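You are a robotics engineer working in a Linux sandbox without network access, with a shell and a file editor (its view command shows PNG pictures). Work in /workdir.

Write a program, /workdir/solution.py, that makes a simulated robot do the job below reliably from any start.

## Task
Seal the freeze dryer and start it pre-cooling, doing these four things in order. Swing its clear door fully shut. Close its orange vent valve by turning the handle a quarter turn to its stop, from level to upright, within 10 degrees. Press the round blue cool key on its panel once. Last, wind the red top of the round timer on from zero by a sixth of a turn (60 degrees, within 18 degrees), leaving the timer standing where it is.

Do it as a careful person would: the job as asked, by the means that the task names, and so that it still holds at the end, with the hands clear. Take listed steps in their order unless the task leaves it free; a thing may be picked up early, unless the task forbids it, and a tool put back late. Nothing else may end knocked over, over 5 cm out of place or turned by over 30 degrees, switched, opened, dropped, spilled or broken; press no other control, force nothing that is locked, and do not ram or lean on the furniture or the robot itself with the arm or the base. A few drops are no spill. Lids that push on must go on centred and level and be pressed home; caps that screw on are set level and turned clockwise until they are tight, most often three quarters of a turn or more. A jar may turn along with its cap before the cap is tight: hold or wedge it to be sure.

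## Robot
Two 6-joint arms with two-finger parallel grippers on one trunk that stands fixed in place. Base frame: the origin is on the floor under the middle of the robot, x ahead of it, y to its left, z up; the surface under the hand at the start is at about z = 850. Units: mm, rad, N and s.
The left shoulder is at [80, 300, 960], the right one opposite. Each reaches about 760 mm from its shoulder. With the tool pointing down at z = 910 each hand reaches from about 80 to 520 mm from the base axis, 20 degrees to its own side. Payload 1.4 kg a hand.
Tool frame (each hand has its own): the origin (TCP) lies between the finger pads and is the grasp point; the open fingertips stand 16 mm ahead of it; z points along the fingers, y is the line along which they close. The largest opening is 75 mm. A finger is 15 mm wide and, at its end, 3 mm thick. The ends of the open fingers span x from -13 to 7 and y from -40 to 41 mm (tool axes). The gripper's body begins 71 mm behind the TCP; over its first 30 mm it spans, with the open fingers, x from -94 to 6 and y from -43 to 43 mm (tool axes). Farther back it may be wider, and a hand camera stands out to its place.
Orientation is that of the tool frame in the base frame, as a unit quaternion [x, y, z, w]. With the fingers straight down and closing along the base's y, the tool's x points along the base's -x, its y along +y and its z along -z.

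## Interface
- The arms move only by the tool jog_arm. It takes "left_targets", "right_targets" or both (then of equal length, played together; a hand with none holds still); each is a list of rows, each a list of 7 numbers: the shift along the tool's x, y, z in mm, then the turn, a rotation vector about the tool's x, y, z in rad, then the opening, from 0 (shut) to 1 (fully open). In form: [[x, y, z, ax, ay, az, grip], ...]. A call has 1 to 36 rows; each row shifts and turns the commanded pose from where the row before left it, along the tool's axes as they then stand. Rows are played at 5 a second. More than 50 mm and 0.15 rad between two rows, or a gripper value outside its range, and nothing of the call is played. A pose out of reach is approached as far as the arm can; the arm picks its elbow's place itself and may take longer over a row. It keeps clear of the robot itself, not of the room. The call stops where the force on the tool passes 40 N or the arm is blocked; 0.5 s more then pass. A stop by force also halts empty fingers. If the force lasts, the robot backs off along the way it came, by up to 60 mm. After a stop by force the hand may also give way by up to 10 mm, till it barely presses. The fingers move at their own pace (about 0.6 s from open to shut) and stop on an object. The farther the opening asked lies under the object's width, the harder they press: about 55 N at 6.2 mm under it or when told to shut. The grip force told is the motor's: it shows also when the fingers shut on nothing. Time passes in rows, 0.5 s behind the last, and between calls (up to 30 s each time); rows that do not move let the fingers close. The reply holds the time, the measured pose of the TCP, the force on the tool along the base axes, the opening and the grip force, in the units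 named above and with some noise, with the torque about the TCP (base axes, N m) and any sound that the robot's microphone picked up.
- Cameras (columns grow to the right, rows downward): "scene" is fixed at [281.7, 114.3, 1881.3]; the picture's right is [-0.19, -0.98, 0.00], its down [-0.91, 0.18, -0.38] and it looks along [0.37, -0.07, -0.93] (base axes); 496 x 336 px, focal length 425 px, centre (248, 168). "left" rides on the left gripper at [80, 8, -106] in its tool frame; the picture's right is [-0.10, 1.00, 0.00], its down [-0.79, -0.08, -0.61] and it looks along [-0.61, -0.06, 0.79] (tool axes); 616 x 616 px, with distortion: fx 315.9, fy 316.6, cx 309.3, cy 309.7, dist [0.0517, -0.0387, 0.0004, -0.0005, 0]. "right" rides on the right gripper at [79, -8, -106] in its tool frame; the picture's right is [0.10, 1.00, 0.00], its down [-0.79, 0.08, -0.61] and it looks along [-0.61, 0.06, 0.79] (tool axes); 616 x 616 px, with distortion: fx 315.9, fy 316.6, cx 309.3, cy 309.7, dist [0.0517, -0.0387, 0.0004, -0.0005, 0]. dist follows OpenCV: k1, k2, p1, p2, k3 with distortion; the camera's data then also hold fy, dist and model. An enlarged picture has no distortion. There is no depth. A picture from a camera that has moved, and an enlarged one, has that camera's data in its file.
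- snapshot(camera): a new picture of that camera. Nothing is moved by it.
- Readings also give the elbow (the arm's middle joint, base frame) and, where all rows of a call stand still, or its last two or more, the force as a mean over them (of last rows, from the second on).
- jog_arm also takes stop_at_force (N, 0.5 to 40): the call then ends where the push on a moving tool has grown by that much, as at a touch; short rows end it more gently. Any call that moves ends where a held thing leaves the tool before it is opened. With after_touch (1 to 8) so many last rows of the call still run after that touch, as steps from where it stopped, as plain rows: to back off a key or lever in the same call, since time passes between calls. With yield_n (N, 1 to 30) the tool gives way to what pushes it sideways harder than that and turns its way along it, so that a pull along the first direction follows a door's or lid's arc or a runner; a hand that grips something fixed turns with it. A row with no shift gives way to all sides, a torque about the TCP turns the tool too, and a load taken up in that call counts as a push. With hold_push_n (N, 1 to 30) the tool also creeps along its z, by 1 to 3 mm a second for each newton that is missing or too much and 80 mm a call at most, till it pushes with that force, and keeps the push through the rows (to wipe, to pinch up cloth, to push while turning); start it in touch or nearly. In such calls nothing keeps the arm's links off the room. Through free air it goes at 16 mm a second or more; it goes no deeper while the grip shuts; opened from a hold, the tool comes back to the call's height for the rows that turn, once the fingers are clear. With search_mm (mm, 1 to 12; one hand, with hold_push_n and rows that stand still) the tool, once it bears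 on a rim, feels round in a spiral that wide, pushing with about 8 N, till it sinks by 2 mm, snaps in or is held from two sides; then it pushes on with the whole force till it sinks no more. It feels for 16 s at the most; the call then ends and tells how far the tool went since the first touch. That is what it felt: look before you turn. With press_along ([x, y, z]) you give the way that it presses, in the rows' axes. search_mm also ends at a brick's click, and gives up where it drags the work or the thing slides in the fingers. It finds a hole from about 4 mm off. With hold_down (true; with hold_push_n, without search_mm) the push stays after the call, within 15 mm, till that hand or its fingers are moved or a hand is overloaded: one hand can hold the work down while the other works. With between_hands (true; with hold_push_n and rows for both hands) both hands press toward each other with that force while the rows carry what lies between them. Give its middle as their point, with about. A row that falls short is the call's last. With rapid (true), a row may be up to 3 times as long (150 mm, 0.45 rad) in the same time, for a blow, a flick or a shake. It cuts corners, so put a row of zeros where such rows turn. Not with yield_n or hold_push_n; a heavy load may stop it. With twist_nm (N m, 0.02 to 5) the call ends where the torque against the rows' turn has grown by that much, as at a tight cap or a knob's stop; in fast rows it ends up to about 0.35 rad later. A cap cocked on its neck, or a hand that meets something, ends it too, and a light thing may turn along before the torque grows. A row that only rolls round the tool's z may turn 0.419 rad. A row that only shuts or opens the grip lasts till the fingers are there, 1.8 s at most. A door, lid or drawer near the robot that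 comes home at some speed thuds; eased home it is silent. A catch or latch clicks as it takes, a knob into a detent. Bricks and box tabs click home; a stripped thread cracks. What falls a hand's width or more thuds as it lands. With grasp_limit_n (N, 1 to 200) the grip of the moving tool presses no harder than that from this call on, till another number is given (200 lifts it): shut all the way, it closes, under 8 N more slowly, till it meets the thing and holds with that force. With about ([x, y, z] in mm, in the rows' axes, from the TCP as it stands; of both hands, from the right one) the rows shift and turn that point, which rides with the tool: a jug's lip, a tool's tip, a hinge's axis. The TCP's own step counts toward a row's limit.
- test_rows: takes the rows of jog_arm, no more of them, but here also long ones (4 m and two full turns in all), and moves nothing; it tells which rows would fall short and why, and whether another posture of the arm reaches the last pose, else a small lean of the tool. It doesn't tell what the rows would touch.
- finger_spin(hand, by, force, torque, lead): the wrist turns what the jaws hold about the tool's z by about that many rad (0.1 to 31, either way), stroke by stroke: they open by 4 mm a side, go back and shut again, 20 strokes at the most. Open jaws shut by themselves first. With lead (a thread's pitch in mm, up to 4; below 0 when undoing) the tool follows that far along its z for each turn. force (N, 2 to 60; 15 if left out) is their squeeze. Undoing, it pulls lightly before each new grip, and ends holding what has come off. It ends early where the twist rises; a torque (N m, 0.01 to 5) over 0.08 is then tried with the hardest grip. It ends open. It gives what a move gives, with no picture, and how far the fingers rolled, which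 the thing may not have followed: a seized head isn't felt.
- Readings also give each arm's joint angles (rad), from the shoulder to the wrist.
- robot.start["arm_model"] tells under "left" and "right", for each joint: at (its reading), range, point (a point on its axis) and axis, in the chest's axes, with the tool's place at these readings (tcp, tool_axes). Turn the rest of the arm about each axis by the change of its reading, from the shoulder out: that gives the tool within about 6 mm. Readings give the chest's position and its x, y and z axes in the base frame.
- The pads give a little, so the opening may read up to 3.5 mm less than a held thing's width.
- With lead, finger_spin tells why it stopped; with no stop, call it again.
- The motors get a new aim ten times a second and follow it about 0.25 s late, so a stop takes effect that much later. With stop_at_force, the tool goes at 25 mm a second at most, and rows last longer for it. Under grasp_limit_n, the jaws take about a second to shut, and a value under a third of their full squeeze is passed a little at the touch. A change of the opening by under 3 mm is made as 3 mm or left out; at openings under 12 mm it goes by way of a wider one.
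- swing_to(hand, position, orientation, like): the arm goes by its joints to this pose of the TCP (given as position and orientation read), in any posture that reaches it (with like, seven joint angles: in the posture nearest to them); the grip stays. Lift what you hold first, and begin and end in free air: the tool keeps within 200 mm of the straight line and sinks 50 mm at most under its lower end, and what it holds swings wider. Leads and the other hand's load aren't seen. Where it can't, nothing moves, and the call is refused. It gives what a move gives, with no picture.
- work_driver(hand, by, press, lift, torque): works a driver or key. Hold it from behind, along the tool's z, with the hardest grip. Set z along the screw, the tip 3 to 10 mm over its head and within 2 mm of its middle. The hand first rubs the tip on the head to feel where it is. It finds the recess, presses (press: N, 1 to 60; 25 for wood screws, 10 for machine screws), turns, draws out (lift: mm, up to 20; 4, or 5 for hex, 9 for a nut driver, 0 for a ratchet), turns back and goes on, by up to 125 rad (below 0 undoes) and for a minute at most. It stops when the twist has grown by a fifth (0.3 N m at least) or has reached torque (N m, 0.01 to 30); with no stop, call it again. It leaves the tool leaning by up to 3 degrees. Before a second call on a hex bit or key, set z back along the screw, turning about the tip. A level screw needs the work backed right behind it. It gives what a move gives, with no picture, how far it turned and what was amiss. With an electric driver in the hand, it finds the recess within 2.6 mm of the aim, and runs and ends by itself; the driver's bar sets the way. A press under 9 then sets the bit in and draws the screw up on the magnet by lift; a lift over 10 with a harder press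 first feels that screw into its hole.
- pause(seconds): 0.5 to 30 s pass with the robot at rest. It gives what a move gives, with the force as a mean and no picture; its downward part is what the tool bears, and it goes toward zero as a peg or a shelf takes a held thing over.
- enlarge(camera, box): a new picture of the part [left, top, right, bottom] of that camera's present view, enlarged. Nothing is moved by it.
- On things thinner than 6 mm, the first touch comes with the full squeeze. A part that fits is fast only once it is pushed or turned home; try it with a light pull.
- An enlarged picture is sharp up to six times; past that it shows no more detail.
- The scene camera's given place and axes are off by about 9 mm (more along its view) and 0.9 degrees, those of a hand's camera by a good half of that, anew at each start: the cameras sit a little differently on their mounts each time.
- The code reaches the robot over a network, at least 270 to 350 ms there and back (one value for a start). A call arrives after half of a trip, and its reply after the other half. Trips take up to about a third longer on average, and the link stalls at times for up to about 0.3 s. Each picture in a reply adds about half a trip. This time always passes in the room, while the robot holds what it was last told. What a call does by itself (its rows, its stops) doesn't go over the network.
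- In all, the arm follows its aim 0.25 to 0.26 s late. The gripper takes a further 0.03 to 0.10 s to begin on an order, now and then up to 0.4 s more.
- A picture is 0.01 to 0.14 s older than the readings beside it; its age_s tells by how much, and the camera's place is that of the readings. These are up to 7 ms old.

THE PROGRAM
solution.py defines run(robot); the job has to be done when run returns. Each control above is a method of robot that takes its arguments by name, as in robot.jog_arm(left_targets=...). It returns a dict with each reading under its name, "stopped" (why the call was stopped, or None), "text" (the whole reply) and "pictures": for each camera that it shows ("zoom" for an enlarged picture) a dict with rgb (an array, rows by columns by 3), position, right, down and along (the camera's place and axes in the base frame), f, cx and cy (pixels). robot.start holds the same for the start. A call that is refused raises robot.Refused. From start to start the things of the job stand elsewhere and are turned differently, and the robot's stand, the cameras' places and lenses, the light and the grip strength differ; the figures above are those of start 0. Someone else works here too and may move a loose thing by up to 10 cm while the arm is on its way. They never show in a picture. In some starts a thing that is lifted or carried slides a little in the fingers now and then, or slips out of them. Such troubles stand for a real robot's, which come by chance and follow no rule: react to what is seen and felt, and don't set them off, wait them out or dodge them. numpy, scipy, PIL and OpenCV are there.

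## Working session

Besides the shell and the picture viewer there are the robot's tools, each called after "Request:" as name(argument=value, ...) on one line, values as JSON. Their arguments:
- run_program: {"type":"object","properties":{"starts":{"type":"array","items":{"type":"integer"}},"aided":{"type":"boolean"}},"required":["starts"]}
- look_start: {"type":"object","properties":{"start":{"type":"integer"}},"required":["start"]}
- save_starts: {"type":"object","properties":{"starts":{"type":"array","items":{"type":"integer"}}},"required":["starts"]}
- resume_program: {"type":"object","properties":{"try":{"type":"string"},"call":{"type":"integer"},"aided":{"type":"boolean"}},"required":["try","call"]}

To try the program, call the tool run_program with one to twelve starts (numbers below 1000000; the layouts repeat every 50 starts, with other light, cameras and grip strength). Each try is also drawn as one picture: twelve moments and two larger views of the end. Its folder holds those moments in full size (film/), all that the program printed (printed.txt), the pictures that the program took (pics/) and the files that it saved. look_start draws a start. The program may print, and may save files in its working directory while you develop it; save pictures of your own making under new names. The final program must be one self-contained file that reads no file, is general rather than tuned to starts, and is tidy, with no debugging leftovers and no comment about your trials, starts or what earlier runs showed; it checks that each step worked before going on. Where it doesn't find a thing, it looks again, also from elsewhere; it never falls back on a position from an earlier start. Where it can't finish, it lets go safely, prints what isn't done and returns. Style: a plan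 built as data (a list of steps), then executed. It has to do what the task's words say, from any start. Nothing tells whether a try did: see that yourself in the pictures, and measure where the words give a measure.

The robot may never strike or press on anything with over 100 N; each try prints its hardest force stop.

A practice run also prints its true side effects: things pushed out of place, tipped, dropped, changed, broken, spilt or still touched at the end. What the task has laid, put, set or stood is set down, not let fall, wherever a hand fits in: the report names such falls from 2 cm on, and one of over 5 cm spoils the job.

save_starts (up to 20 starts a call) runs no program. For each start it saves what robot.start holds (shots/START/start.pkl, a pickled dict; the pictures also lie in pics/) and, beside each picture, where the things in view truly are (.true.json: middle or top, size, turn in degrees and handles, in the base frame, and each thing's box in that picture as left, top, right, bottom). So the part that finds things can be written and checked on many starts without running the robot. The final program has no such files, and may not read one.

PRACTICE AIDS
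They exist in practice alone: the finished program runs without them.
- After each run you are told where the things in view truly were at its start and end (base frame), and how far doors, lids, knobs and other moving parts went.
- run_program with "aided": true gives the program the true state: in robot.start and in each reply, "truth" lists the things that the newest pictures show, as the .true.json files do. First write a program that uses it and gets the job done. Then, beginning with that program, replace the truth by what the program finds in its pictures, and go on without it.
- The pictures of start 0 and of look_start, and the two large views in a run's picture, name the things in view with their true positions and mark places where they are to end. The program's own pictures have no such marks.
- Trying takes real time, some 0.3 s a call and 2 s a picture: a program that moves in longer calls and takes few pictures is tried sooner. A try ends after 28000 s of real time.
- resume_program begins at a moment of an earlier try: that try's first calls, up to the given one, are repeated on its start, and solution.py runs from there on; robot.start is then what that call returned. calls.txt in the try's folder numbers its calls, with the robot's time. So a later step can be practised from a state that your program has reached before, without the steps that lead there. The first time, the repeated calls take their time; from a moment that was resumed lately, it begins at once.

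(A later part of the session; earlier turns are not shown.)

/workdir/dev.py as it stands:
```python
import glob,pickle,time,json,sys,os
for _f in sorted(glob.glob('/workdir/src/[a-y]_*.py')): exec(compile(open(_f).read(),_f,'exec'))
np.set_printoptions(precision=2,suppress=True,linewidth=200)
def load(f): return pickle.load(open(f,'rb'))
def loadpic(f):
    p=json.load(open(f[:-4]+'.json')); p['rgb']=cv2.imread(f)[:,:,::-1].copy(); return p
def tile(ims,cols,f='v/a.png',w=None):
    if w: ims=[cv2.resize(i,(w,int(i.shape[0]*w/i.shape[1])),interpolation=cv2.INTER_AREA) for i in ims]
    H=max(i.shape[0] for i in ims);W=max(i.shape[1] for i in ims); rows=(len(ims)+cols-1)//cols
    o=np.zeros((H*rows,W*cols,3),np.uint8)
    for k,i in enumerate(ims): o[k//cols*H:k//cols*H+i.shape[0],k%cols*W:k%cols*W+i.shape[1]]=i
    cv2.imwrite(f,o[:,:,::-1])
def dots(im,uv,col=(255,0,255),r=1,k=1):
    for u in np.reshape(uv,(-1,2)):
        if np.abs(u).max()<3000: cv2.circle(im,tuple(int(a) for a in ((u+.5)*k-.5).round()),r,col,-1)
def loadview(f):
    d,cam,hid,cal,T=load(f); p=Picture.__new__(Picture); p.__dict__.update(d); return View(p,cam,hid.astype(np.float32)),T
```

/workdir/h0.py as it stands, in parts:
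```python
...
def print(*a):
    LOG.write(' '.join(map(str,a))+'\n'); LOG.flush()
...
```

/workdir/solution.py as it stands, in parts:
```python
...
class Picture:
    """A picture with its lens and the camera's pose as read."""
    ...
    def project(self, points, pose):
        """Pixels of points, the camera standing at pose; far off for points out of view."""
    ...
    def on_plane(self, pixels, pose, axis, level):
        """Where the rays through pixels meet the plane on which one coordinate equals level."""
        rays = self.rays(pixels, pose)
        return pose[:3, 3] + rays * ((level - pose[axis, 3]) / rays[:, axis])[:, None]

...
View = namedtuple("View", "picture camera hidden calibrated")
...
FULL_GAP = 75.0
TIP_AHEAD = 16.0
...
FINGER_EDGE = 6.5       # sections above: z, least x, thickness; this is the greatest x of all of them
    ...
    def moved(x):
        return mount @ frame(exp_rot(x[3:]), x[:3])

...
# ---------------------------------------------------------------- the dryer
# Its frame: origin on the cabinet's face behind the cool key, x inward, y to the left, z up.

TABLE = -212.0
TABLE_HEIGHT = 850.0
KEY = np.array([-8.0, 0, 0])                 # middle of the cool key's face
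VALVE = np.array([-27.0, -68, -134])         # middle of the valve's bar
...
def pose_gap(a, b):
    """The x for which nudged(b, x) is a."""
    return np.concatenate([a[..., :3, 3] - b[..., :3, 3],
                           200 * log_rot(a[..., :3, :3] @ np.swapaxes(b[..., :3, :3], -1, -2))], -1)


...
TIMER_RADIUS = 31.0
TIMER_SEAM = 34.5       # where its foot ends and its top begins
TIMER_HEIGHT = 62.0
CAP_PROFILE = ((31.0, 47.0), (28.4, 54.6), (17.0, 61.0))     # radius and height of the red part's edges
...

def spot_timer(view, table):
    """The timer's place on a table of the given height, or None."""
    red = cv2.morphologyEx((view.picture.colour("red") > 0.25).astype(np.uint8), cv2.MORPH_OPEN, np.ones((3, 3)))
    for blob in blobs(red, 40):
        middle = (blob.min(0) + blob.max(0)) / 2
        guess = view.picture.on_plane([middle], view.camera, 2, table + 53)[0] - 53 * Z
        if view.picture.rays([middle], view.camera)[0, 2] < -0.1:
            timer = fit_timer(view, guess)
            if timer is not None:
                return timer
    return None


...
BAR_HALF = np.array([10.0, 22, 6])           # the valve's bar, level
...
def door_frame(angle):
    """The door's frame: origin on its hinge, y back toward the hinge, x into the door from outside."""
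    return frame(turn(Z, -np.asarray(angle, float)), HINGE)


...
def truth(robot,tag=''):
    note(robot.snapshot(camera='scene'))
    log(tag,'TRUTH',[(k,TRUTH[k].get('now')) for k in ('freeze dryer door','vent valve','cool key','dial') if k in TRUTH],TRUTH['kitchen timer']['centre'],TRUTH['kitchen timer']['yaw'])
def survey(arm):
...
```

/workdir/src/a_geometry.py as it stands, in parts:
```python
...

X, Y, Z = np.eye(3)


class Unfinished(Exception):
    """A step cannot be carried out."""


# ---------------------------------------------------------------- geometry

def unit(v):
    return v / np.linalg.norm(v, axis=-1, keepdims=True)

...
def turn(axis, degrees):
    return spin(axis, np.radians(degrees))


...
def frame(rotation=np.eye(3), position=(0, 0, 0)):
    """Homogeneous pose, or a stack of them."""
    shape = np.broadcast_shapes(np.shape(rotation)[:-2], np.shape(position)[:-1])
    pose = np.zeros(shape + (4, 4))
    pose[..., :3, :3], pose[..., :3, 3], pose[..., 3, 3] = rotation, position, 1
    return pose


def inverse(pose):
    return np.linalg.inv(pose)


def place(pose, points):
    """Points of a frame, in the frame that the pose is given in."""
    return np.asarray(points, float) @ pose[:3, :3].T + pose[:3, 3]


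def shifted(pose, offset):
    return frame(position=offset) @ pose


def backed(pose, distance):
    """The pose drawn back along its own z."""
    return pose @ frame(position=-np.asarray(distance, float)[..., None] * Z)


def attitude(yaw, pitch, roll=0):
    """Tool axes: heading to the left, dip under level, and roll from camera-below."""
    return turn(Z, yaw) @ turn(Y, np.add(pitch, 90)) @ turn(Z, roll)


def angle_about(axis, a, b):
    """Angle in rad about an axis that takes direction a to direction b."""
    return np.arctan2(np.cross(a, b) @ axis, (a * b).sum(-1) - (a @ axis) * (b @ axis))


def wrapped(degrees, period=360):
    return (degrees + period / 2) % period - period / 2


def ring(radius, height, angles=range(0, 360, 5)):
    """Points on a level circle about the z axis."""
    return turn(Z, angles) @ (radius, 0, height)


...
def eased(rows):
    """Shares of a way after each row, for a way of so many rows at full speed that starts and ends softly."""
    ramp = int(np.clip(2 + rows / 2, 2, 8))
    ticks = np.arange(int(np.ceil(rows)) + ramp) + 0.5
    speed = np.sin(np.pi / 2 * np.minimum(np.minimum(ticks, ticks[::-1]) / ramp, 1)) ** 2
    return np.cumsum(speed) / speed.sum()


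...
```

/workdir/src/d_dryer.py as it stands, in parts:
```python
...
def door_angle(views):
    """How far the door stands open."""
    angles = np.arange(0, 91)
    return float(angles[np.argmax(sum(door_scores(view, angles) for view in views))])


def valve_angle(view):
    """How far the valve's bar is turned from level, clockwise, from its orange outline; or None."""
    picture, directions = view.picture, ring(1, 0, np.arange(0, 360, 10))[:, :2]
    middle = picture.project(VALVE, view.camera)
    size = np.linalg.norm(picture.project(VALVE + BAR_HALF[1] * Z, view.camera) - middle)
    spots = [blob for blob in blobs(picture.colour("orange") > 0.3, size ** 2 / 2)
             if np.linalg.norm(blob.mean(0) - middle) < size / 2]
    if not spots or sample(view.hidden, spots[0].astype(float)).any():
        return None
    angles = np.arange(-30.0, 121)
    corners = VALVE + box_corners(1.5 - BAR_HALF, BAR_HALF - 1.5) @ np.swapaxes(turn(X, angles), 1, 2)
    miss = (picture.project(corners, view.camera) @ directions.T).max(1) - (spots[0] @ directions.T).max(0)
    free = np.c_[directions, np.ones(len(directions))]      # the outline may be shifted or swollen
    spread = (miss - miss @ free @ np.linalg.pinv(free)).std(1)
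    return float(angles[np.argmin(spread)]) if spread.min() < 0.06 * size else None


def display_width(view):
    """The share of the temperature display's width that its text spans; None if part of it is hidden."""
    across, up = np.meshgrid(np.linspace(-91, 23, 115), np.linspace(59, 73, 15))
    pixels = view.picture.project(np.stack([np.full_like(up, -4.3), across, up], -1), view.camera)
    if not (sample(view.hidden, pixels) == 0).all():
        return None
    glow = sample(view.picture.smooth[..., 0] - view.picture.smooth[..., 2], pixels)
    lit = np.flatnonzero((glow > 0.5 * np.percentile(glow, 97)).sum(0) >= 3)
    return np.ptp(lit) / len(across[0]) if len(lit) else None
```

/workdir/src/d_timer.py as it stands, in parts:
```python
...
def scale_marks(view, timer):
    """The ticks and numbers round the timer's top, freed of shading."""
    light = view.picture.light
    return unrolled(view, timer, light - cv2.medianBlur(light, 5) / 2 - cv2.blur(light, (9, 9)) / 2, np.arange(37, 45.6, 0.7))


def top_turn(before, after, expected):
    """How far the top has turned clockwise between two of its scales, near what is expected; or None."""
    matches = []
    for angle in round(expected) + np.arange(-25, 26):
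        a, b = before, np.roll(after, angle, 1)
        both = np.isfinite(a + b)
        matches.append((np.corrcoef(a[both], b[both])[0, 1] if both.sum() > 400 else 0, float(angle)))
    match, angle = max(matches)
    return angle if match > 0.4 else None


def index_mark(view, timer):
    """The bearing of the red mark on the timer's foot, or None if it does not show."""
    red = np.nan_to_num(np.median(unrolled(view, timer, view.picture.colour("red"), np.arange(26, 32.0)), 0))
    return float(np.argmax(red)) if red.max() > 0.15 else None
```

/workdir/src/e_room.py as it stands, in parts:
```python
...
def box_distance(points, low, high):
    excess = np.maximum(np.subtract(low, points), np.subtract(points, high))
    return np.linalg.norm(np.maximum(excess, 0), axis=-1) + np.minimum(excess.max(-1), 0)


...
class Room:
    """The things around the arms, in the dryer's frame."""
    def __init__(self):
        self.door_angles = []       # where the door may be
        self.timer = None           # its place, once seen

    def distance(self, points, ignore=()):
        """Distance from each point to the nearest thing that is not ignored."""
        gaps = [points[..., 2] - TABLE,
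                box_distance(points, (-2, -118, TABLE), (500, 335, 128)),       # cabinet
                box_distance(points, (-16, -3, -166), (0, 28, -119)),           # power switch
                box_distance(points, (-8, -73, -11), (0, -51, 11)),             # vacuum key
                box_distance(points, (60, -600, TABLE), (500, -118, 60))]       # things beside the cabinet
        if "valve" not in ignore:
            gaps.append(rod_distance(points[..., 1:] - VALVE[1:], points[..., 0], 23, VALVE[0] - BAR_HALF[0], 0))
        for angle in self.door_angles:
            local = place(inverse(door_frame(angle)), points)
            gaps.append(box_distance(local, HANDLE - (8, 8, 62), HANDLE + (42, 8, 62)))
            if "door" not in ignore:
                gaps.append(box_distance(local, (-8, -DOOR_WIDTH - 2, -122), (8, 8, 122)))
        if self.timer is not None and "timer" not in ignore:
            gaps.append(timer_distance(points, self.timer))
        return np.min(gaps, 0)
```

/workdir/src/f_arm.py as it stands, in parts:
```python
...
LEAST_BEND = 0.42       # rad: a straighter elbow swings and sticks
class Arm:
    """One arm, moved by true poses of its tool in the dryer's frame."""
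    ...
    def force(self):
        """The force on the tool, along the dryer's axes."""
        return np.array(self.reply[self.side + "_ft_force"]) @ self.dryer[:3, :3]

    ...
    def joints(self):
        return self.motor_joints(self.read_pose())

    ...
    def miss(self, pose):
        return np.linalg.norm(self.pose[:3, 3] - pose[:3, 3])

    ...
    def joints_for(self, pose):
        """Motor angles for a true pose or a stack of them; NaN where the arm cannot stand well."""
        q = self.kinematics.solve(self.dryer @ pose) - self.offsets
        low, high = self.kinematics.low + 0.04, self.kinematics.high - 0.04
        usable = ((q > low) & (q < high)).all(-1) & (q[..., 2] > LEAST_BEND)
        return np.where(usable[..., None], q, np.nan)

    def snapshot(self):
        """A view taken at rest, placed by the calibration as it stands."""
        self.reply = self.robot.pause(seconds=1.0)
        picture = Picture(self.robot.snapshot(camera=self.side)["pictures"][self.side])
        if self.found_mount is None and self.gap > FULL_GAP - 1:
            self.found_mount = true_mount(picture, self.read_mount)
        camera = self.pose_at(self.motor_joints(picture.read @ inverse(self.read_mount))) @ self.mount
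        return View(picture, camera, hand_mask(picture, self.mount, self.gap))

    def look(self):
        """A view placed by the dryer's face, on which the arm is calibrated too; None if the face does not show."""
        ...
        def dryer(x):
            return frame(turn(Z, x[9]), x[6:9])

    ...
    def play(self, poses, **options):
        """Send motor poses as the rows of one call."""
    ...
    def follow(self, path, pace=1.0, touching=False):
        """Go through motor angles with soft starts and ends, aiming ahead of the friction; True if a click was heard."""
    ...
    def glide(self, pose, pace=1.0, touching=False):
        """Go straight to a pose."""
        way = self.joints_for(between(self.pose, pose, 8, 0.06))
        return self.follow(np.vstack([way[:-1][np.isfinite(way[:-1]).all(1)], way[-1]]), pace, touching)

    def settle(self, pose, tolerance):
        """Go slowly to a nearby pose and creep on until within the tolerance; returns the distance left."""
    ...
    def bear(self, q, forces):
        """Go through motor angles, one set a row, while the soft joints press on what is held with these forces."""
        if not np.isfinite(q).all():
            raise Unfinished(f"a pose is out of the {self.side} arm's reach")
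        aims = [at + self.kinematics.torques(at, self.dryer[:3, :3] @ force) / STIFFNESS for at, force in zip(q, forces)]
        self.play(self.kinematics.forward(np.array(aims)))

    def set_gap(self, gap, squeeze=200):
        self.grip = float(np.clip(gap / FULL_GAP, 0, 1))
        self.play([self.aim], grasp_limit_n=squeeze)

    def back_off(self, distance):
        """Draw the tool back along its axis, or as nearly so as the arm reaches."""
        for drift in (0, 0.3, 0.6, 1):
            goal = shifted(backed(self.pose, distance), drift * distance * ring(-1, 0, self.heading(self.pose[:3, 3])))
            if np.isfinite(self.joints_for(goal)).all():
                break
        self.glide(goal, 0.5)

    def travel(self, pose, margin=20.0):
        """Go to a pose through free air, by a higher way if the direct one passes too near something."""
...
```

```bash
cd /workdir && cat > src/g_planning.py <<'EOF'


# ---------------------------------------------------------------- choosing how to do each step

def door_touch(angle):
    """The pose in which the shut fingertips touch the outside of the door."""
    return door_frame(angle) @ backed(frame(attitude(np.divide(angle, 2), 5), (-DOOR_HALF[0], -165, 20)), TIP_AHEAD)


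class ValveHold(namedtuple("ValveHold", "yaw pitch roll")):
    """A hold on the valve's bar. Its roll on the level bar is 0 or -180 for the ends, and 90 or -90 for the faces."""

    @property
    def width(self):
        return 2 * BAR_HALF[1 if self.roll % 180 == 0 else 2]

    @property
    def gap(self):
        return self.width + 17

    def pose(self, angle):
        """The tool's pose with the bar at an angle: the fingers square to it, both tips well over its front edge."""
        upright = attitude(self.yaw, self.pitch)
        sideways = turn(X, self.roll + np.asarray(angle)) @ Z @ upright
        roll = np.degrees(np.arctan2(sideways[..., 1], sideways[..., 0]))
        rotation = upright @ turn(Z, wrapped(roll - self.roll - angle, 180) + self.roll + angle)
        past_axis = (4 + self.width / 2 * np.abs(rotation[..., 0, 1])) / upright[0, 2]
        return backed(frame(rotation, VALVE - 5 * X), TIP_AHEAD - past_axis) @ frame(position=2 * X)


Stroke = namedtuple("Stroke", "clearance hold end")


def valve_stroke(arm, angle):
    """The first of the one or two strokes that bring the bar upright with the most room for the hand."""
    marks = np.linspace(angle, 90 + VALVE_OVERTURN, max(2, round((90 - angle) / 15) + 1))
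    holds = [ValveHold(*values) for values in product((-15, 0, 15, 30), (6, 13, 20, 27, 34), (-180, -90, 0, 90))]
    clearances, merits = [], []
    for hold in holds:
        q = arm.joints_for(backed(hold.pose(marks), np.array([[0], [25], [STANDOFF]])))
        clearances.append(arm.clearance(q, hold.gap, ("valve",)).min(0))
        slack = np.nan_to_num(q[0, :, 2] - LEAST_BEND)
        clear_of_timer = arm.clearance(q, hold.gap, ("valve", "cabinet")).min(0)
        merits.append(np.minimum(clearances[-1], 8) + np.minimum(clear_of_timer, 25) / 2 + 20 * np.minimum(slack, 0.25)
                      - np.hypot(hold.yaw, hold.pitch) / 8)
    clearances, merits = np.array(clearances), np.array(merits)
    options = []
    for split in range(1, len(marks)):
        first, second = merits[:, :split + 1].min(1), merits[:, split:].min(1)
        best = np.argmax(first)
        merit = min(first[best], second.max()) - 2 * (split < len(marks) - 1)
        clearance = min(clearances[best, :split + 1].min(), clearances[np.argmax(second), split:].min())
        options.append((merit, Stroke(clearance, holds[best], marks[split])))
    return max(options)[1]


def key_touch(arms):
    """The arm, and the pose with its fingertips on the cool key, that press squarely with reach to spare."""
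    options = []
    for arm, yaw, pitch in product(arms, range(-25, 26, 5), range(-20, 11, 5)):
        pose = backed(frame(attitude(yaw, pitch), KEY), TIP_AHEAD)
        q = arm.joints_for(backed(pose, [-2, 30, STANDOFF]))
        if arm.clearance(q[1:], 0).min() > 8 and np.isfinite(q).all():
            merit = 60 * min(q[0, 2], 0.9) - np.hypot(yaw, pitch) / 3 + 3 * (arm.side == "right")
            options.append((merit, len(options), arm, pose))
    if not options:
        raise Unfinished("the cool key is out of reach")
    return max(options)[2:]


def timer_hold(timer, heading, pitch):
    """The pose in which the fingers hold the timer's top by its widest part, well above the foot."""
    corner = timer + ring(9 - pitch / 6, TIMER_SEAM + 6.5, heading)
    return frame(attitude(heading, pitch), corner) @ frame(position=(-FINGER_EDGE, 0, -TIP_AHEAD))


Winding = namedtuple("Winding", "clearance arm pitch heading sweep")


def winding_stroke(arms, timer, angle):
    """The best first stroke for turning the timer's top clockwise by an angle; None if it is out of reach."""
    options = []
    for arm, pitch, aside, strokes in product(arms, (80, 70, 60, 52, 45, 39, 34, 30, 27, 24), range(-30, 31, 10), (1, 2, 3)):
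        headings = arm.heading(timer) + aside + np.linspace(0.5, -0.5, 3) * angle / strokes
        q = arm.joints_for(backed(timer_hold(timer, headings, pitch), np.array([[0], [30], [STANDOFF]])))
        if np.isfinite(q).all():
            clearance = arm.clearance(q, FULL_GAP, ("timer",)).min()
            merit = (min(clearance, 15) + min(clearance, 40) / 3 + 30 * min(q[..., 2].min(), 0.8) + pitch / 10
                     - abs(aside) / 10 - 4 * strokes)
            options.append((merit, len(options), Winding(clearance, arm, pitch, headings[0], angle / strokes)))
    return max(options)[2] if options else None


def timer_lookout(arm, timer):
    """A pose well above the timer from which the hand's camera sees it, or None."""
    for back, pitch in product((130, 190), (60, 50, 40, 30)):
        pose = backed(frame(attitude(arm.heading(timer), pitch), timer + (TIMER_HEIGHT + 20) * Z), back)
        q = arm.joints_for(pose[None])
        if arm.clearance(q, FULL_GAP)[0] > 30 and q[0, 2] > LEAST_BEND + 0.2:
            return pose
    return None
EOF
cat > src/h_job.py <<'EOF'


# ---------------------------------------------------------------- the job

class Job:
    """The steps, their checks and what is known so far."""

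    def __init__(self, robot):
        self.robot, self.room = robot, Room()
        self.arms = self.left, self.right = [Arm(robot, side, self.room) for side in ("left", "right")]
        self.overhead_timer = None      # the timer's place as the scene camera last saw it, in the base frame
        self.door = self.valve = None
        self.door_latched = self.key_clicked = False
        self.wound = 0.0

    # looking

    @staticmethod
    def lookout(arm, inward, height):
        """A pose close to the body, heading inward by an angle, with the camera facing ahead."""
        side = 1 if arm.side == "left" else -1
        return frame(attitude(-side * inward, 22), arm.shoulder * (1, 1, 0) + (350, -side * 70, height))

    def find_dryer(self, arm):
        if not arm.sightings and arm.pose[2, 3] < TABLE + 100:
            arm.glide(shifted(arm.pose, 70 * Z))
        for inward, height in ((32, 20), (15, 50), (50, 50), (0, 0), (32, 90)):
            arm.follow(arm.joints_for(self.lookout(arm, inward, height))[None])
            view = arm.look()
            if view:
                return view
        raise Unfinished("the dryer is nowhere to be seen")

    def park(self, arm):
        arm.set_gap(FULL_GAP)
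        arm.travel(shifted(self.lookout(arm, 10, 20), (-30, 90 if arm.side == "left" else -90, 0)))

    def read_panel(self, measure):
        """A measure of the dryer's face, taken by the right hand from one place after another until it succeeds."""
        self.right.set_gap(FULL_GAP)
        for position, yaw, pitch in (((-170, -110, -20), 15, 25), ((-200, -110, 25), 22, 20), ((-150, -140, -10), 30, 15)):
            self.right.travel(frame(attitude(yaw, pitch), position))
            view = self.right.look()
            result = view and measure(view)
            if result is not None:
                return result
        raise Unfinished("the dryer's panel cannot be read")

    def glance_at_timer(self):
        """Keep track of the timer with the scene camera; True if it has been moved."""
        picture = Picture(self.robot.snapshot(camera="scene")["pictures"]["scene"])
        seen = spot_timer(View(picture, picture.read, np.zeros_like(picture.light)), TABLE_HEIGHT)
        if seen is None:
            return False
        middle = seen + CAP_PROFILE[1][1] * Z
        seen = picture.on_plane(picture.project([middle], picture.read), picture.read, 2, TABLE_HEIGHT + CAP_PROFILE[1][1])[0]
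        before, self.overhead_timer = self.overhead_timer, seen
        if before is None or self.room.timer is None:
            self.room.timer = place(inverse(self.right.dryer), seen) * (1, 1, 0) + TABLE * Z
        elif np.linalg.norm(seen - before) > 6:
            self.room.timer = self.room.timer + (seen - before) @ self.right.dryer[:3, :3]
            return True
        return False

    def see_timer(self, arm):
        """The view from where the arm stands, if it shows the timer, whose place is then noted."""
        view = arm.snapshot()
        timer = spot_timer(view, TABLE)
        if timer is None:
            return None
        self.room.timer = timer
        return view

    def find_timer(self, arms):
        """Measure the timer's place with a hand's camera, searching the table if it is not where it was thought."""
        self.glance_at_timer()
        places = [] if self.room.timer is None else [self.room.timer]
        places += [np.array([x, y, TABLE]) for x, y in product((-120, -300), (-60, -260, 140))]
        for where in places:
            arm = min(arms, key=lambda arm: np.linalg.norm(where - arm.shoulder))
            pose = timer_lookout(arm, where)
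            if pose is not None:
                self.use(arm)
                arm.travel(pose)
                if self.see_timer(arm):
                    return
        raise Unfinished("the timer is nowhere to be seen")

    def use(self, arm):
        """Open this hand and bring the other one out of its way."""
        other = self.left if arm is self.right else self.right
        if other.miss(self.parking(other)) > 150:
            self.park(other)
        arm.set_gap(FULL_GAP)

    # the steps

    def survey(self):
        views = [self.find_dryer(arm) for arm in self.arms]
        self.door = door_angle(views)
        self.room.door_angles = [self.door, self.door + 8]
        self.glance_at_timer()

    def surveyed(self):
        return self.door is not None

    def shut_door(self):
        arm, begin = self.left, self.door + 14
        self.use(arm)
        arm.travel(backed(door_touch(begin), 40))
        arm.look()
        arm.set_gap(0)
        self.room.door_angles = list(np.linspace(0, self.door, 5))
        try:
            self.door_latched = arm.follow(arm.joints_for(door_touch(np.linspace(begin, 8, 12))), 0.45, touching=True)
            for angle in np.arange(6.0, -4, -2):
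                if self.door_latched and angle < 2 or arm.force[0] < -30:
                    break
                self.door_latched |= arm.glide(door_touch(angle), 0.3, touching=True)
        finally:
            arm.back_off(80)

    def door_is_shut(self):
        self.park(self.left)
        self.right.travel(frame(attitude(35, 22), (-260, -140, 0)))
        view = self.right.look()
        if view:
            self.door = door_angle([view])
        self.room.door_angles = [self.door]
        return self.door <= 3

    def turn_valve(self):
        arm = self.right
        self.use(arm)
        if self.valve is None:
            self.valve = self.read_panel(valve_angle)
        self.glance_at_timer()
        if self.room.timer is None or np.linalg.norm(self.room.timer - VALVE) < 380:
            self.find_timer([arm])
        _, hold, end = valve_stroke(arm, self.valve)
        pose = hold.pose(self.valve)
        arm.travel(backed(pose, STANDOFF))
        arm.look()
        if self.glance_at_timer():
            raise Unfinished("the timer was moved")
        arm.set_gap(hold.gap)
        try:
            arm.settle(backed(pose, 25), 2.5)
            if arm.settle(pose, 2.5) > 8:
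                raise Unfinished("the fingers did not get round the valve")
            arm.set_gap(0, VALVE_SQUEEZE)
            if not hold.width - 4 < arm.gap < hold.width + 16:
                raise Unfinished("the fingers missed the valve")
            arm.follow(arm.joints_for(hold.pose(np.linspace(self.valve, end, 12))), 0.5, touching=True)
        finally:
            self.valve = None
            arm.set_gap(hold.gap)
            arm.back_off(STANDOFF)

    def valve_is_closed(self):
        self.valve = self.read_panel(valve_angle)
        return self.valve >= 90 - VALVE_TOLERANCE

    def press_key(self):
        if self.key_clicked:
            return
        arm, pose = key_touch(self.arms)
        self.use(arm)
        arm.travel(backed(pose, STANDOFF))
        arm.look()
        arm.set_gap(0)
        arm.settle(backed(pose, 35), 3)
        arm.look()
        try:
            arm.settle(backed(pose, 14), 3)
            for _ in range(18):
                arm.play([backed(arm.aim, -1.5)])
                if arm.heard_click or arm.force[0] < -30 or arm.joints[2] < LEAST_BEND - 0.06:
                    break
        finally:
            self.key_clicked = arm.heard_click
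            arm.back_off(STANDOFF)

    def is_cooling(self):
        self.use(self.right)
        return self.read_panel(display_width) > 0.6

    def wind_timer(self):
        self.find_timer(self.arms)
        winding = winding_stroke(self.arms, self.room.timer, WIND_AIM - self.wound)
        if winding is None or winding.clearance < 2:
            raise Unfinished("the timer is out of reach")
        _, arm, pitch, heading, sweep = winding
        self.use(arm)
        arm.travel(backed(timer_hold(self.room.timer, heading, pitch), STANDOFF))
        try:
            view = self.grasp_timer(arm, heading, pitch)
            timer = self.room.timer
            before, mark = scale_marks(view, timer), index_mark(view, timer)
            drift = arm.pose[:3, 3] - timer_hold(timer, heading, pitch)[:3, 3]
            q = arm.joints_for(shifted(timer_hold(timer, heading - sweep * eased(abs(sweep) / 3.5), pitch), drift))
            ramp = -WIND_PRESS * eased(5)[:, None] * Z
            arm.bear([arm.joints] * len(ramp), ramp)
            held = arm.pose
            arm.bear(q, [ramp[-1]] * len(q))
            turned = np.degrees(angle_about(Z, arm.pose[:3, 1], held[:3, 1]))
            self.wound += turned
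            arm.bear([q[-1]] * len(ramp), ramp[-1] - 0.85 * ramp)
        finally:
            arm.set_gap(FULL_GAP)
            arm.back_off(40)
        view = self.see_timer(arm)
        if view:
            seen, mark_now = top_turn(before, scale_marks(view, self.room.timer), turned), index_mark(view, self.room.timer)
            self.wound += 0 if seen is None else seen - turned
            self.wound -= 0 if mark is None or mark_now is None else wrapped(mark - mark_now)
        arm.back_off(STANDOFF - 40)

    def grasp_timer(self, arm, heading, pitch):
        """Close in on the timer by sight and take it by its top; returns the last view before the fingers reach it."""
        for distance, allowance in ((STANDOFF, 40), (40, 12)):
            expected = self.room.timer
            arm.glide(backed(timer_hold(expected, heading, pitch), distance), 0.5)
            view = self.see_timer(arm)
            if view is None or np.linalg.norm(self.room.timer - expected) > allowance:
                raise Unfinished("the timer was moved")
        if arm.settle(timer_hold(self.room.timer, heading, pitch), 1.5) > 5:
            raise Unfinished("the fingers did not get round the timer")
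        arm.set_gap(0, TIMER_SQUEEZE)
        if abs(arm.gap - 2 * TIMER_RADIUS) > 4:
            raise Unfinished("the fingers missed the timer")
        return view

    def timer_is_wound(self):
        return abs(self.wound - WIND_AIM) <= WIND_TOLERANCE

    def stand_clear(self):
        for arm in self.arms:
            try:
                if arm.sightings:
                    self.park(arm)
            except (Unfinished, self.robot.Refused) as trouble:
                print(f"The {arm.side} arm stays where it is: {trouble}")


Step = namedtuple("Step", "name act check tries")

PLAN = [
    Step("find the dryer", Job.survey, Job.surveyed, 2),
    Step("shut the door", Job.shut_door, Job.door_is_shut, 3),
    Step("close the vent valve", Job.turn_valve, Job.valve_is_closed, 6),
    Step("press the cool key", Job.press_key, Job.is_cooling, 3),
    Step("wind the timer", Job.wind_timer, Job.timer_is_wound, 8),
]


def carry_out(job, step):
    """Work at a step until its check holds; False if it never does."""
    for _ in range(step.tries):
        try:
            step.act(job)
            if step.check(job):
                return True
        except (Unfinished, job.robot.Refused) as trouble:
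            print(f"{step.name}: {trouble}")
    return False


def run(robot):
    job = Job(robot)
    for index, step in enumerate(PLAN):
        if not carry_out(job, step):
            print("Not done:", ", ".join(step.name for step in PLAN[index:]))
            break
    else:
        print(f"All done; the timer is wound by {job.wound:.0f} degrees.")
    job.stand_clear()
EOF
python3 - <<'EOF'
s=open('/workdir/src/h_job.py').read()
s=s.replace('''    def park(self, arm):
        arm.set_gap(FULL_GAP)
        arm.travel(shifted(self.lookout(arm, 10, 20), (-30, 90 if arm.side == "left" else -90, 0)))
''','''    def parking(self, arm):
        return shifted(self.lookout(arm, 10, 20), (-30, 90 if arm.side == "left" else -90, 0))

    def park(self, arm):
        arm.set_gap(FULL_GAP)
        arm.travel(self.parking(arm))
''')
open('/workdir/src/h_job.py','w').write(s)
s=open('/workdir/src/a_geometry.py').read()
s=s.replace('''X, Y, Z = np.eye(3)
''','''X, Y, Z = np.eye(3)

STANDOFF = 75.0         # from where a hand closes in on a thing
VALVE_SQUEEZE = 14      # N
VALVE_OVERTURN = 6      # how far the hand turns on past upright, to take up the play
VALVE_TOLERANCE = 5
TIMER_SQUEEZE = 28      # N
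WIND_PRESS = 10.0       # N downward, which keeps the timer's foot from turning along
WIND_AIM = 62.0         # a sixth of a turn, and a little for what runs down meanwhile
WIND_TOLERANCE = 8
''')
open('/workdir/src/a_geometry.py','w').write(s)
s=open('/workdir/src/f_arm.py').read()
s=s.replace('''        self.grip = float(np.clip(gap / FULL_GAP, 0, 1))
        self.play([self.aim], grasp_limit_n=squeeze)''','''        self.grip = float(np.clip(gap / FULL_GAP, 0, 1))
        if abs(gap - self.gap) > 1:
            self.play([self.aim], grasp_limit_n=squeeze)''')
open('/workdir/src/f_arm.py','w').write(s)
s=open('/workdir/src/e_room.py').read()
s=s.replace('''                box_distance(points, (-2, -118, TABLE), (500, 335, 128)),       # cabinet
''','').replace('''        if "valve" not in ignore:''','''        if "cabinet" not in ignore:
            gaps.append(box_distance(points, (-2, -118, TABLE), (500, 335, 128)))
        if "valve" not in ignore:''')
open('/workdir/src/e_room.py','w').write(s)
EOF
cat > trace.py <<'EOF'


# ======== development tracing (not part of the final program)
import pickle, time as _time, functools, traceback
np.set_printoptions(precision=1, suppress=True, linewidth=200)
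LOG=open('log.txt','w'); TR={'n':0,'T':{},'t':0}
def fmt(x):
    if isinstance(x,(float,np.floating)): return '%.1f'%x
    if isinstance(x,Arm): return x.side
    if isinstance(x,View): return 'view'
    if isinstance(x,np.ndarray): return str(x[:3,3]) if x.shape==(4,4) else str(x) if x.size<8 else 'arr'
    if isinstance(x,(tuple,list)): return '('+' '.join(map(fmt,x))+')'
    if isinstance(x,Job): return ''
    return str(x) if not callable(x) else x.__name__
def log(*a): LOG.write('%5.0f '%TR['t']+' '.join(map(fmt,a))+'\n'); LOG.flush()
def truth():
    T=TR['T']
    return [T[k].get('now') for k in ('freeze dryer door','vent valve','cool key','dial') if k in T]+([T['kitchen timer']['centre'][:2],T['kitchen timer']['yaw']] if 'kitchen timer' in T else [])
def state(arm): 
    r=arm.reply; TR['t']=r['time']
    return arm.side[0],arm.pose[:3,3],'F',arm.force,'gap',arm.gap,'bend %.2f'%arm.joints[2],[l[:90] for l in r['text'].split('\n') if 'heard' in l or 'reach' in l or 'stopped' in l] or ''
def traced(owner,name,after):
    f=owner[name] if isinstance(owner,dict) else getattr(owner,name)
    @functools.wraps(f)
    def g(*a,**k):
        t0=_time.process_time()
        try: r=f(*a,**k)
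        except Exception as e: log('!!',name,repr(e)); raise
        after(name,r,_time.process_time()-t0,*a); return r
    if isinstance(owner,dict): owner[name]=g
    else: setattr(owner,name,g)
def _snap(n,v,dt,arm):
    TR['n']+=1; TR['last']=v
    d=dict(v.picture.__dict__); d.pop('smooth'); d.pop('light')
    TR['rec']=[d,v.camera,v.hidden>0,False,dict(TR['T']),arm.side,arm.pose]; pickle.dump(TR['rec'],open('v%02d.pkl'%TR['n'],'wb'))
def _look(n,v,dt,arm):
    if v: TR['rec'][1]=v.camera; TR['rec'][3]=True; pickle.dump(TR['rec'],open('v%02d.pkl'%TR['n'],'wb'))
    log('look v%02d'%TR['n'],arm.side[0],*((arm.sightings[-1][1].hits,'%.2f'%arm.sightings[-1][1].share,'moved',pose_gap(v.camera,TR['last'].camera),'D',arm.dryer[:3,3],np.degrees(arm.offsets)) if v else ('NONE',)))
traced(Arm,'snapshot',_snap); traced(Arm,'look',_look)
for n in ('travel','settle'): traced(Arm,n,lambda n,r,dt,arm,pose,*a: log(n,*state(arm),'err',pose_gap(arm.pose,pose)))
for n in ('bear','back_off'): traced(Arm,n,lambda n,r,dt,arm,*a: log(n,*state(arm)))
traced(Arm,'set_gap',lambda n,r,dt,arm,*a: len(a)>1 and log('grip',*state(arm)))
traced(Arm,'follow',lambda n,r,dt,arm,*a: len(a)>1 and (r or a[1]==0.5 and len(a[0])==12) and log('follow',*state(arm)))
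traced(Arm,'play',lambda n,r,dt,arm,p,*a: len(p)==1 and arm.gap<1 and arm.heard_click and log('click',*state(arm)))
for n in ('door_angle','valve_angle','display_width','top_turn','index_mark','valve_stroke','key_touch','winding_stroke','spot_timer'):
    traced(globals(),n,lambda n,r,dt,*a: log(n,r if n!='display_width' or r is None else '%.2f'%r,'%.1fs'%dt if dt>0.5 else ''))
def _step(n,r,dt,job,step): log('==',step.name,r,truth())
traced(globals(),'carry_out',_step)
class Spy:
    def __init__(s,r): s.r=r; s.note(r.start)
    def note(s,x):
        for t in x.get('truth') or []: TR['T'][t['name']]=t
        return x
    def __getattr__(s,k): return getattr(s.r,k)
    def snapshot(s,**k): return s.note(s.r.snapshot(**k))
_run=run
def run(robot): _run(Spy(robot))
EOF
cat > mk.sh <<'EOF'
#!/bin/bash
cd /workdir; if [ "$1" = final ]; then cat src/[a-y]_*.py > solution.py; else cat src/[a-y]_*.py trace.py > solution.py; fi
EOF
chmod +x mk.sh; ./mk.sh
python3 - <<'EOF'
s=open('/workdir/dev.py').read()
s=s[:s.index('def loadview')]+'''def loadview(f):
    d,cam,hid,cal,T=load(f)[:5]; p=Picture.__new__(Picture); p.__dict__.update(d)
    p.smooth=cv2.GaussianBlur(p.rgb.astype(np.float32),(0,0),0.7); p.light=np.log(p.smooth.mean(2)+40)
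    return View(p,cam,hid.astype(np.float32)),T
class Fake:
    def __init__(s,n): s.start=load(f'/workdir/shots/{n}/start.pkl')
def fakejob(n):
    j=Job(Fake(n)); t={x['name']:x for x in json.load(open(f'/workdir/shots/{n}/pics/000_scene.true.json'))['things']}
    D=np.array(t['vent valve']['pivot'])-[-14,-68,-134]
    for a in j.arms: a.dryer=frame(position=D)
    j.room.timer=np.array(t['kitchen timer']['centre'])-D-17*Z; j.room.door_angles=[0]
    return j
'''
open('/workdir/dev.py','w').write(s)
EOF
cat > r7.py <<'EOF'
exec(open('dev.py').read())
for n in range(20):
    j=fakejob(n); t0=time.time(); s=valve_stroke(j.right,0); t1=time.time()
    s2=valve_stroke(j.right,s.end) if s.end<90 else None
    a,p=key_touch(j.arms); t2=time.time(); w=winding_stroke(j.arms,j.room.timer,62); t3=time.time()
    f=lambda s: s and (round(s.clearance),tuple(s.hold),round(s.end))
    print(n,j.room.timer[:2],f(s),f(s2),'| key',a.side,p[:3,2],'|',w and (round(w.clearance),w.arm.side,w.pitch,round(w.heading),round(w.sweep)),[timer_lookout(a,j.room.timer) is not None for a in j.arms],'%.1f %.1f %.1f'%(t1-t0,t2-t1,t3-t2))
EOF
python3 r7.py
```

```text
0 [-143.   51.] (13, (15, 20, -90), 96) None | key right [0.91 0.33 0.26] | (29, 'left', 34, 6, 62) [True, True] 0.4 0.3 0.5
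1 [-174.   59.] (13, (0, 27, -90), 96) None | key right [1.   0.   0.09] | (41, 'left', 52, 3, 62) [True, True] 0.5 0.3 0.8
2 [-174. -135.] (7, (-15, 27, -90), 96) None | key right [1. 0. 0.] | (41, 'right', 60, 40, 62) [True, True] 0.5 0.3 0.6
3 [-189.    2.] (13, (15, 27, -90), 96) None | key right [1.   0.   0.09] | (41, 'right', 52, 59, 62) [True, True] 0.5 0.3 0.8
4 [-377. -108.] (13, (0, 27, -90), 96) None | key right [1.   0.   0.09] | (41, 'right', 80, 58, 62) [True, True] 0.5 0.3 1.0
5 [-390. -190.] (16, (15, 20, -90), 96) None | key left [1. 0. 0.] | (41, 'right', 80, 62, 62) [True, True] 0.4 0.3 1.1
6 [-393.  -97.] (13, (0, 27, -90), 96) None | key right [1.   0.   0.09] | (41, 'right', 80, 61, 62) [True, True] 0.5 0.3 1.1
7 [-199. -125.] (7, (30, 34, -90), 64) (7, (0, 20, -180), 96) | key right [1.   0.   0.09] | (41, 'right', 60, 47, 62) [True, True] 0.5 0.6 0.7
8 [-327.   -2.] (13, (0, 27, -90), 96) None | key right [1.   0.   0.09] | (41, 'right', 80, 67, 62) [True, True] 0.5 0.3 1.1
9 [-348. -164.] (18, (0, 20, -90), 96) None | key left [ 0.99 -0.09  0.09] | (41, 'right', 80, 55, 62) [True, True] 0.5 0.3 1.1
10 [-150.  -94.] (5, (30, 34, -90), 80) (5, (-15, 6, -180), 96) | key right [1.   0.   0.09] | (41, 'right', 52, 49, 62) [True, True] 0.5 0.6 0.6
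11 [-109.   43.] (13, (15, 20, -90), 96) None | key right [0.91 0.33 0.26] | (21, 'left', 30, -9, 31) [True, True] 0.4 0.3 0.3
12 [-258.  -14.] (13, (15, 20, -90), 96) None | key right [0.91 0.33 0.26] | (41, 'right', 60, 59, 62) [True, True] 0.4 0.3 0.9
13 [-143. -117.] (1, (0, 20, 0), 80) (1, (0, 6, -180), 96) | key right [0.91 0.33 0.26] | (41, 'right', 45, 45, 62) [True, True] 0.4 0.6 0.5
14 [-241.   29.] (13, (0, 27, -90), 96) None | key right [1.   0.   0.09] | (41, 'right', 60, 64, 62) [True, True] 0.5 0.3 1.0
15 [-50. -88.] (-1, (-15, 20, -90), 96) None | key right [1.   0.   0.09] | (12, 'right', 30, 41, 31) [True, True] 0.5 0.3 0.4
16 [-333. -280.] (15, (0, 27, -90), 96) None | key right [1. 0. 0.] | (41, 'right', 80, 21, 62) [True, True] 0.5 0.3 0.7
17 [-218. -182.] (8, (0, 20, 0), 64) (13, (-15, 6, 0), 96) | key right [0.91 0.33 0.26] | (41, 'right', 60, 40, 62) [True, True] 0.4 0.6 0.6
18 [-276. -212.] (16, (15, 20, -90), 96) None | key left [1. 0. 0.] | (41, 'right', 80, 52, 62) [True, True] 0.4 0.3 1.0
19 [-280. -142.] (13, (0, 27, -90), 96) None | key right [1.   0.   0.09] | (41, 'right', 80, 48, 62) [True, True] 0.5 0.3 0.9
```

Request:
run_program(starts=[12,5,0], aided=true)

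```text
start 12: the program ran to its end; ended at 200 s after 68 calls; force stops 0; side effects: none; picture: runs/016_start12/film.png
truly, at the start (base frame, mm): freeze dryer door middle [700.0, 179.0, 1030.0], turned to 40.0 degrees (shut 0.0, open 115.0); vent valve middle [775.0, -100.0, 928.0], turned to 90.0 degrees (shut 0.0, open 90.0); cool key middle [796.0, -32.0, 1062.0], slid to -0.0 (shut 0.0, open 2.0); dial middle [542.0, -46.0, 898.0], turned to 0.0 degrees (shut 0.0, open 355.0); kitchen timer middle [542.0, -46.0, 867.0], turned 58.0 degrees; left cupboard door middle [429.0, 264.0, 460.0], turned to 0.0 degrees (shut 0.0, open 108.0); right cupboard door middle [429.0, -164.0, 460.0], turned to 0.0 degrees (shut 0.0, open 108.0)
truly, at the end (base frame, mm): freeze dryer door middle [786.0, 148.0, 1030.0], turned to -0.0 degrees (shut 0.0, open 115.0); vent valve middle [775.0, -100.0, 928.0], turned to 0.1 degrees (shut 0.0, open 90.0); cool key middle [796.0, -32.0, 1062.0], slid to -0.0 (shut 0.0, open 2.0); dial middle [542.0, -46.0, 898.0], turned to 0.0 degrees (shut 0.0, open 355.0); kitchen timer middle [542.0, -46.0, 867.0], turned 58.0 degrees
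truly, parts that move: freeze dryer door turns from 0 (shut) to 115 (open) degrees: 40 at the start, 0 to 40 on the way, -0 at the end; vent valve turns from 0 (shut) to 90 (open) degrees: 90 at the start, -0 to 90 on the way, 0.1 at the end; cool key slides from 0 (shut) to 2 (open) mm: -0 at the start, -0 to -0 on the way, -0 at the end; dial turns from 0 (shut) to 355 (open) degrees: 0 at the start, 0 to 0 on the way, 0 at the end; left cupboard door turns from 0 (shut) to 108 (open) degrees: 0 at the start, 0 to 0 on the way, 0 at the end; right cupboard door turns from 0 (shut) to 108 (open) degrees: 0 at the start, 0 to 0 on the way, 0 at the end; vacuum key slides from 0 (shut) to 2 (open) mm: -0 at the start, -0 to -0 on the way, -0 at the end; freeze dryer power switch turns from 11 (shut) to -11 (open) degrees: -11 at the start, -11 to -11 on the way, -11 at the end
press the cool key: the cool key is out of reach
press the cool key: the cool key is out of reach
press the cool key: the cool key is out of reach
Not done: press the cool key, wind the timer

start 5: the program ran to its end; ended at 314 s after 114 calls; force stops 0; side effects: none; picture: runs/016_start5/film.png
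truly, at the start (base frame, mm): freeze dryer door middle [650.0, 279.0, 1030.0], turned to 40.0 degrees (shut 0.0, open 115.0); vent valve middle [724.0, 0.0, 928.0], turned to 90.0 degrees (shut 0.0, open 90.0); cool key middle [746.0, 68.0, 1062.0], slid to -0.0 (shut 0.0, open 2.0); dial middle [360.0, -122.0, 898.0], turned to 0.0 degrees (shut 0.0, open 355.0); kitchen timer middle [360.0, -122.0, 867.0], turned 60.0 degrees; freeze dryer power switch middle [743.0, 80.0, 920.0], turned to -11.0 degrees (shut 11.0, open -11.0)
truly, at the end (base frame, mm): freeze dryer door middle [736.0, 248.0, 1030.0], turned to 0.0 degrees (shut 0.0, open 115.0); vent valve middle [724.0, 0.0, 928.0], turned to -0.0 degrees (shut 0.0, open 90.0); cool key middle [746.0, 68.0, 1062.0], slid to -0.0 (shut 0.0, open 2.0); dial middle [359.0, -121.0, 898.0], turned to 59.2 degrees (shut 0.0, open 355.0); kitchen timer middle [359.0, -121.0, 867.0], turned 60.0 degrees
truly, parts that move: freeze dryer door turns from 0 (shut) to 115 (open) degrees: 40 at the start, 0 to 40 on the way, 0 at the end; vent valve turns from 0 (shut) to 90 (open) degrees: 90 at the start, -0 to 90 on the way, -0 at the end; cool key slides from 0 (shut) to 2 (open) mm: -0 at the start, -0 to 0.6 on the way, -0 at the end; dial turns from 0 (shut) to 355 (open) degrees: 0 at the start, 0 to 61 on the way, 59.2 at the end; freeze dryer power switch turns from 11 (shut) to -11 (open) degrees: -11 at the start, -11 to -11 on the way, -11 at the end; vacuum key slides from 0 (shut) to 2 (open) mm: -0 at the start, -0 to -0 on the way, -0 at the end; second manifold knob turns from 0 (shut) to 180 (open) degrees: 0 at the start, 0 to 0 on the way, 0 at the end; spray bottle trigger turns from 0 (shut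) to 20 (open) degrees: -0 at the start, -0 to -0 on the way, -0 at the end
All done; the timer is wound by 61 degrees.

start 0: the program ran to its end; ended at 389 s after 149 calls; force stops 0; side effects: none; picture: runs/016_start0/film.png
truly, at the start (base frame, mm): freeze dryer door middle [700.0, 179.0, 1030.0], turned to 40.0 degrees (shut 0.0, open 115.0); vent valve middle [775.0, -100.0, 928.0], turned to 90.0 degrees (shut 0.0, open 90.0); cool key middle [796.0, -32.0, 1062.0], slid to -0.0 (shut 0.0, open 2.0); dial middle [657.0, 19.0, 898.0], turned to 0.0 degrees (shut 0.0, open 355.0); kitchen timer middle [657.0, 19.0, 867.0], turned -146.0 degrees; left cupboard door middle [429.0, 264.0, 460.0], turned to 0.0 degrees (shut 0.0, open 108.0)
truly, at the end (base frame, mm): freeze dryer door middle [786.0, 148.0, 1030.0], turned to 0.0 degrees (shut 0.0, open 115.0); vent valve middle [775.0, -100.0, 928.0], turned to 42.4 degrees (shut 0.0, open 90.0); cool key middle [796.0, -32.0, 1062.0], slid to -0.0 (shut 0.0, open 2.0); dial middle [657.0, 19.0, 898.0], turned to 0.0 degrees (shut 0.0, open 355.0)
truly, parts that move: freeze dryer door turns from 0 (shut) to 115 (open) degrees: 40 at the start, 0 to 40 on the way, 0 at the end; vent valve turns from 0 (shut) to 90 (open) degrees: 90 at the start, 42.1 to 90 on the way, 42.4 at the end; cool key slides from 0 (shut) to 2 (open) mm: -0 at the start, -0 to -0 on the way, -0 at the end; dial turns from 0 (shut) to 355 (open) degrees: 0 at the start, 0 to 0 on the way, 0 at the end; left cupboard door turns from 0 (shut) to 108 (open) degrees: 0 at the start, 0 to 0 on the way, 0 at the end; vacuum key slides from 0 (shut) to 2 (open) mm: -0 at the start, -0 to -0 on the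 way, -0 at the end; freeze dryer power switch turns from 11 (shut) to -11 (open) degrees: -11 at the start, -11 to -11 on the way, -11 at the end
close the vent valve: the fingers did not get round the valve
close the vent valve: the fingers did not get round the valve
close the vent valve: the fingers did not get round the valve
close the vent valve: the fingers did not get round the valve
close the vent valve: the fingers did not get round the valve
Not done: close the vent valve, press the cool key, wind the timer
```

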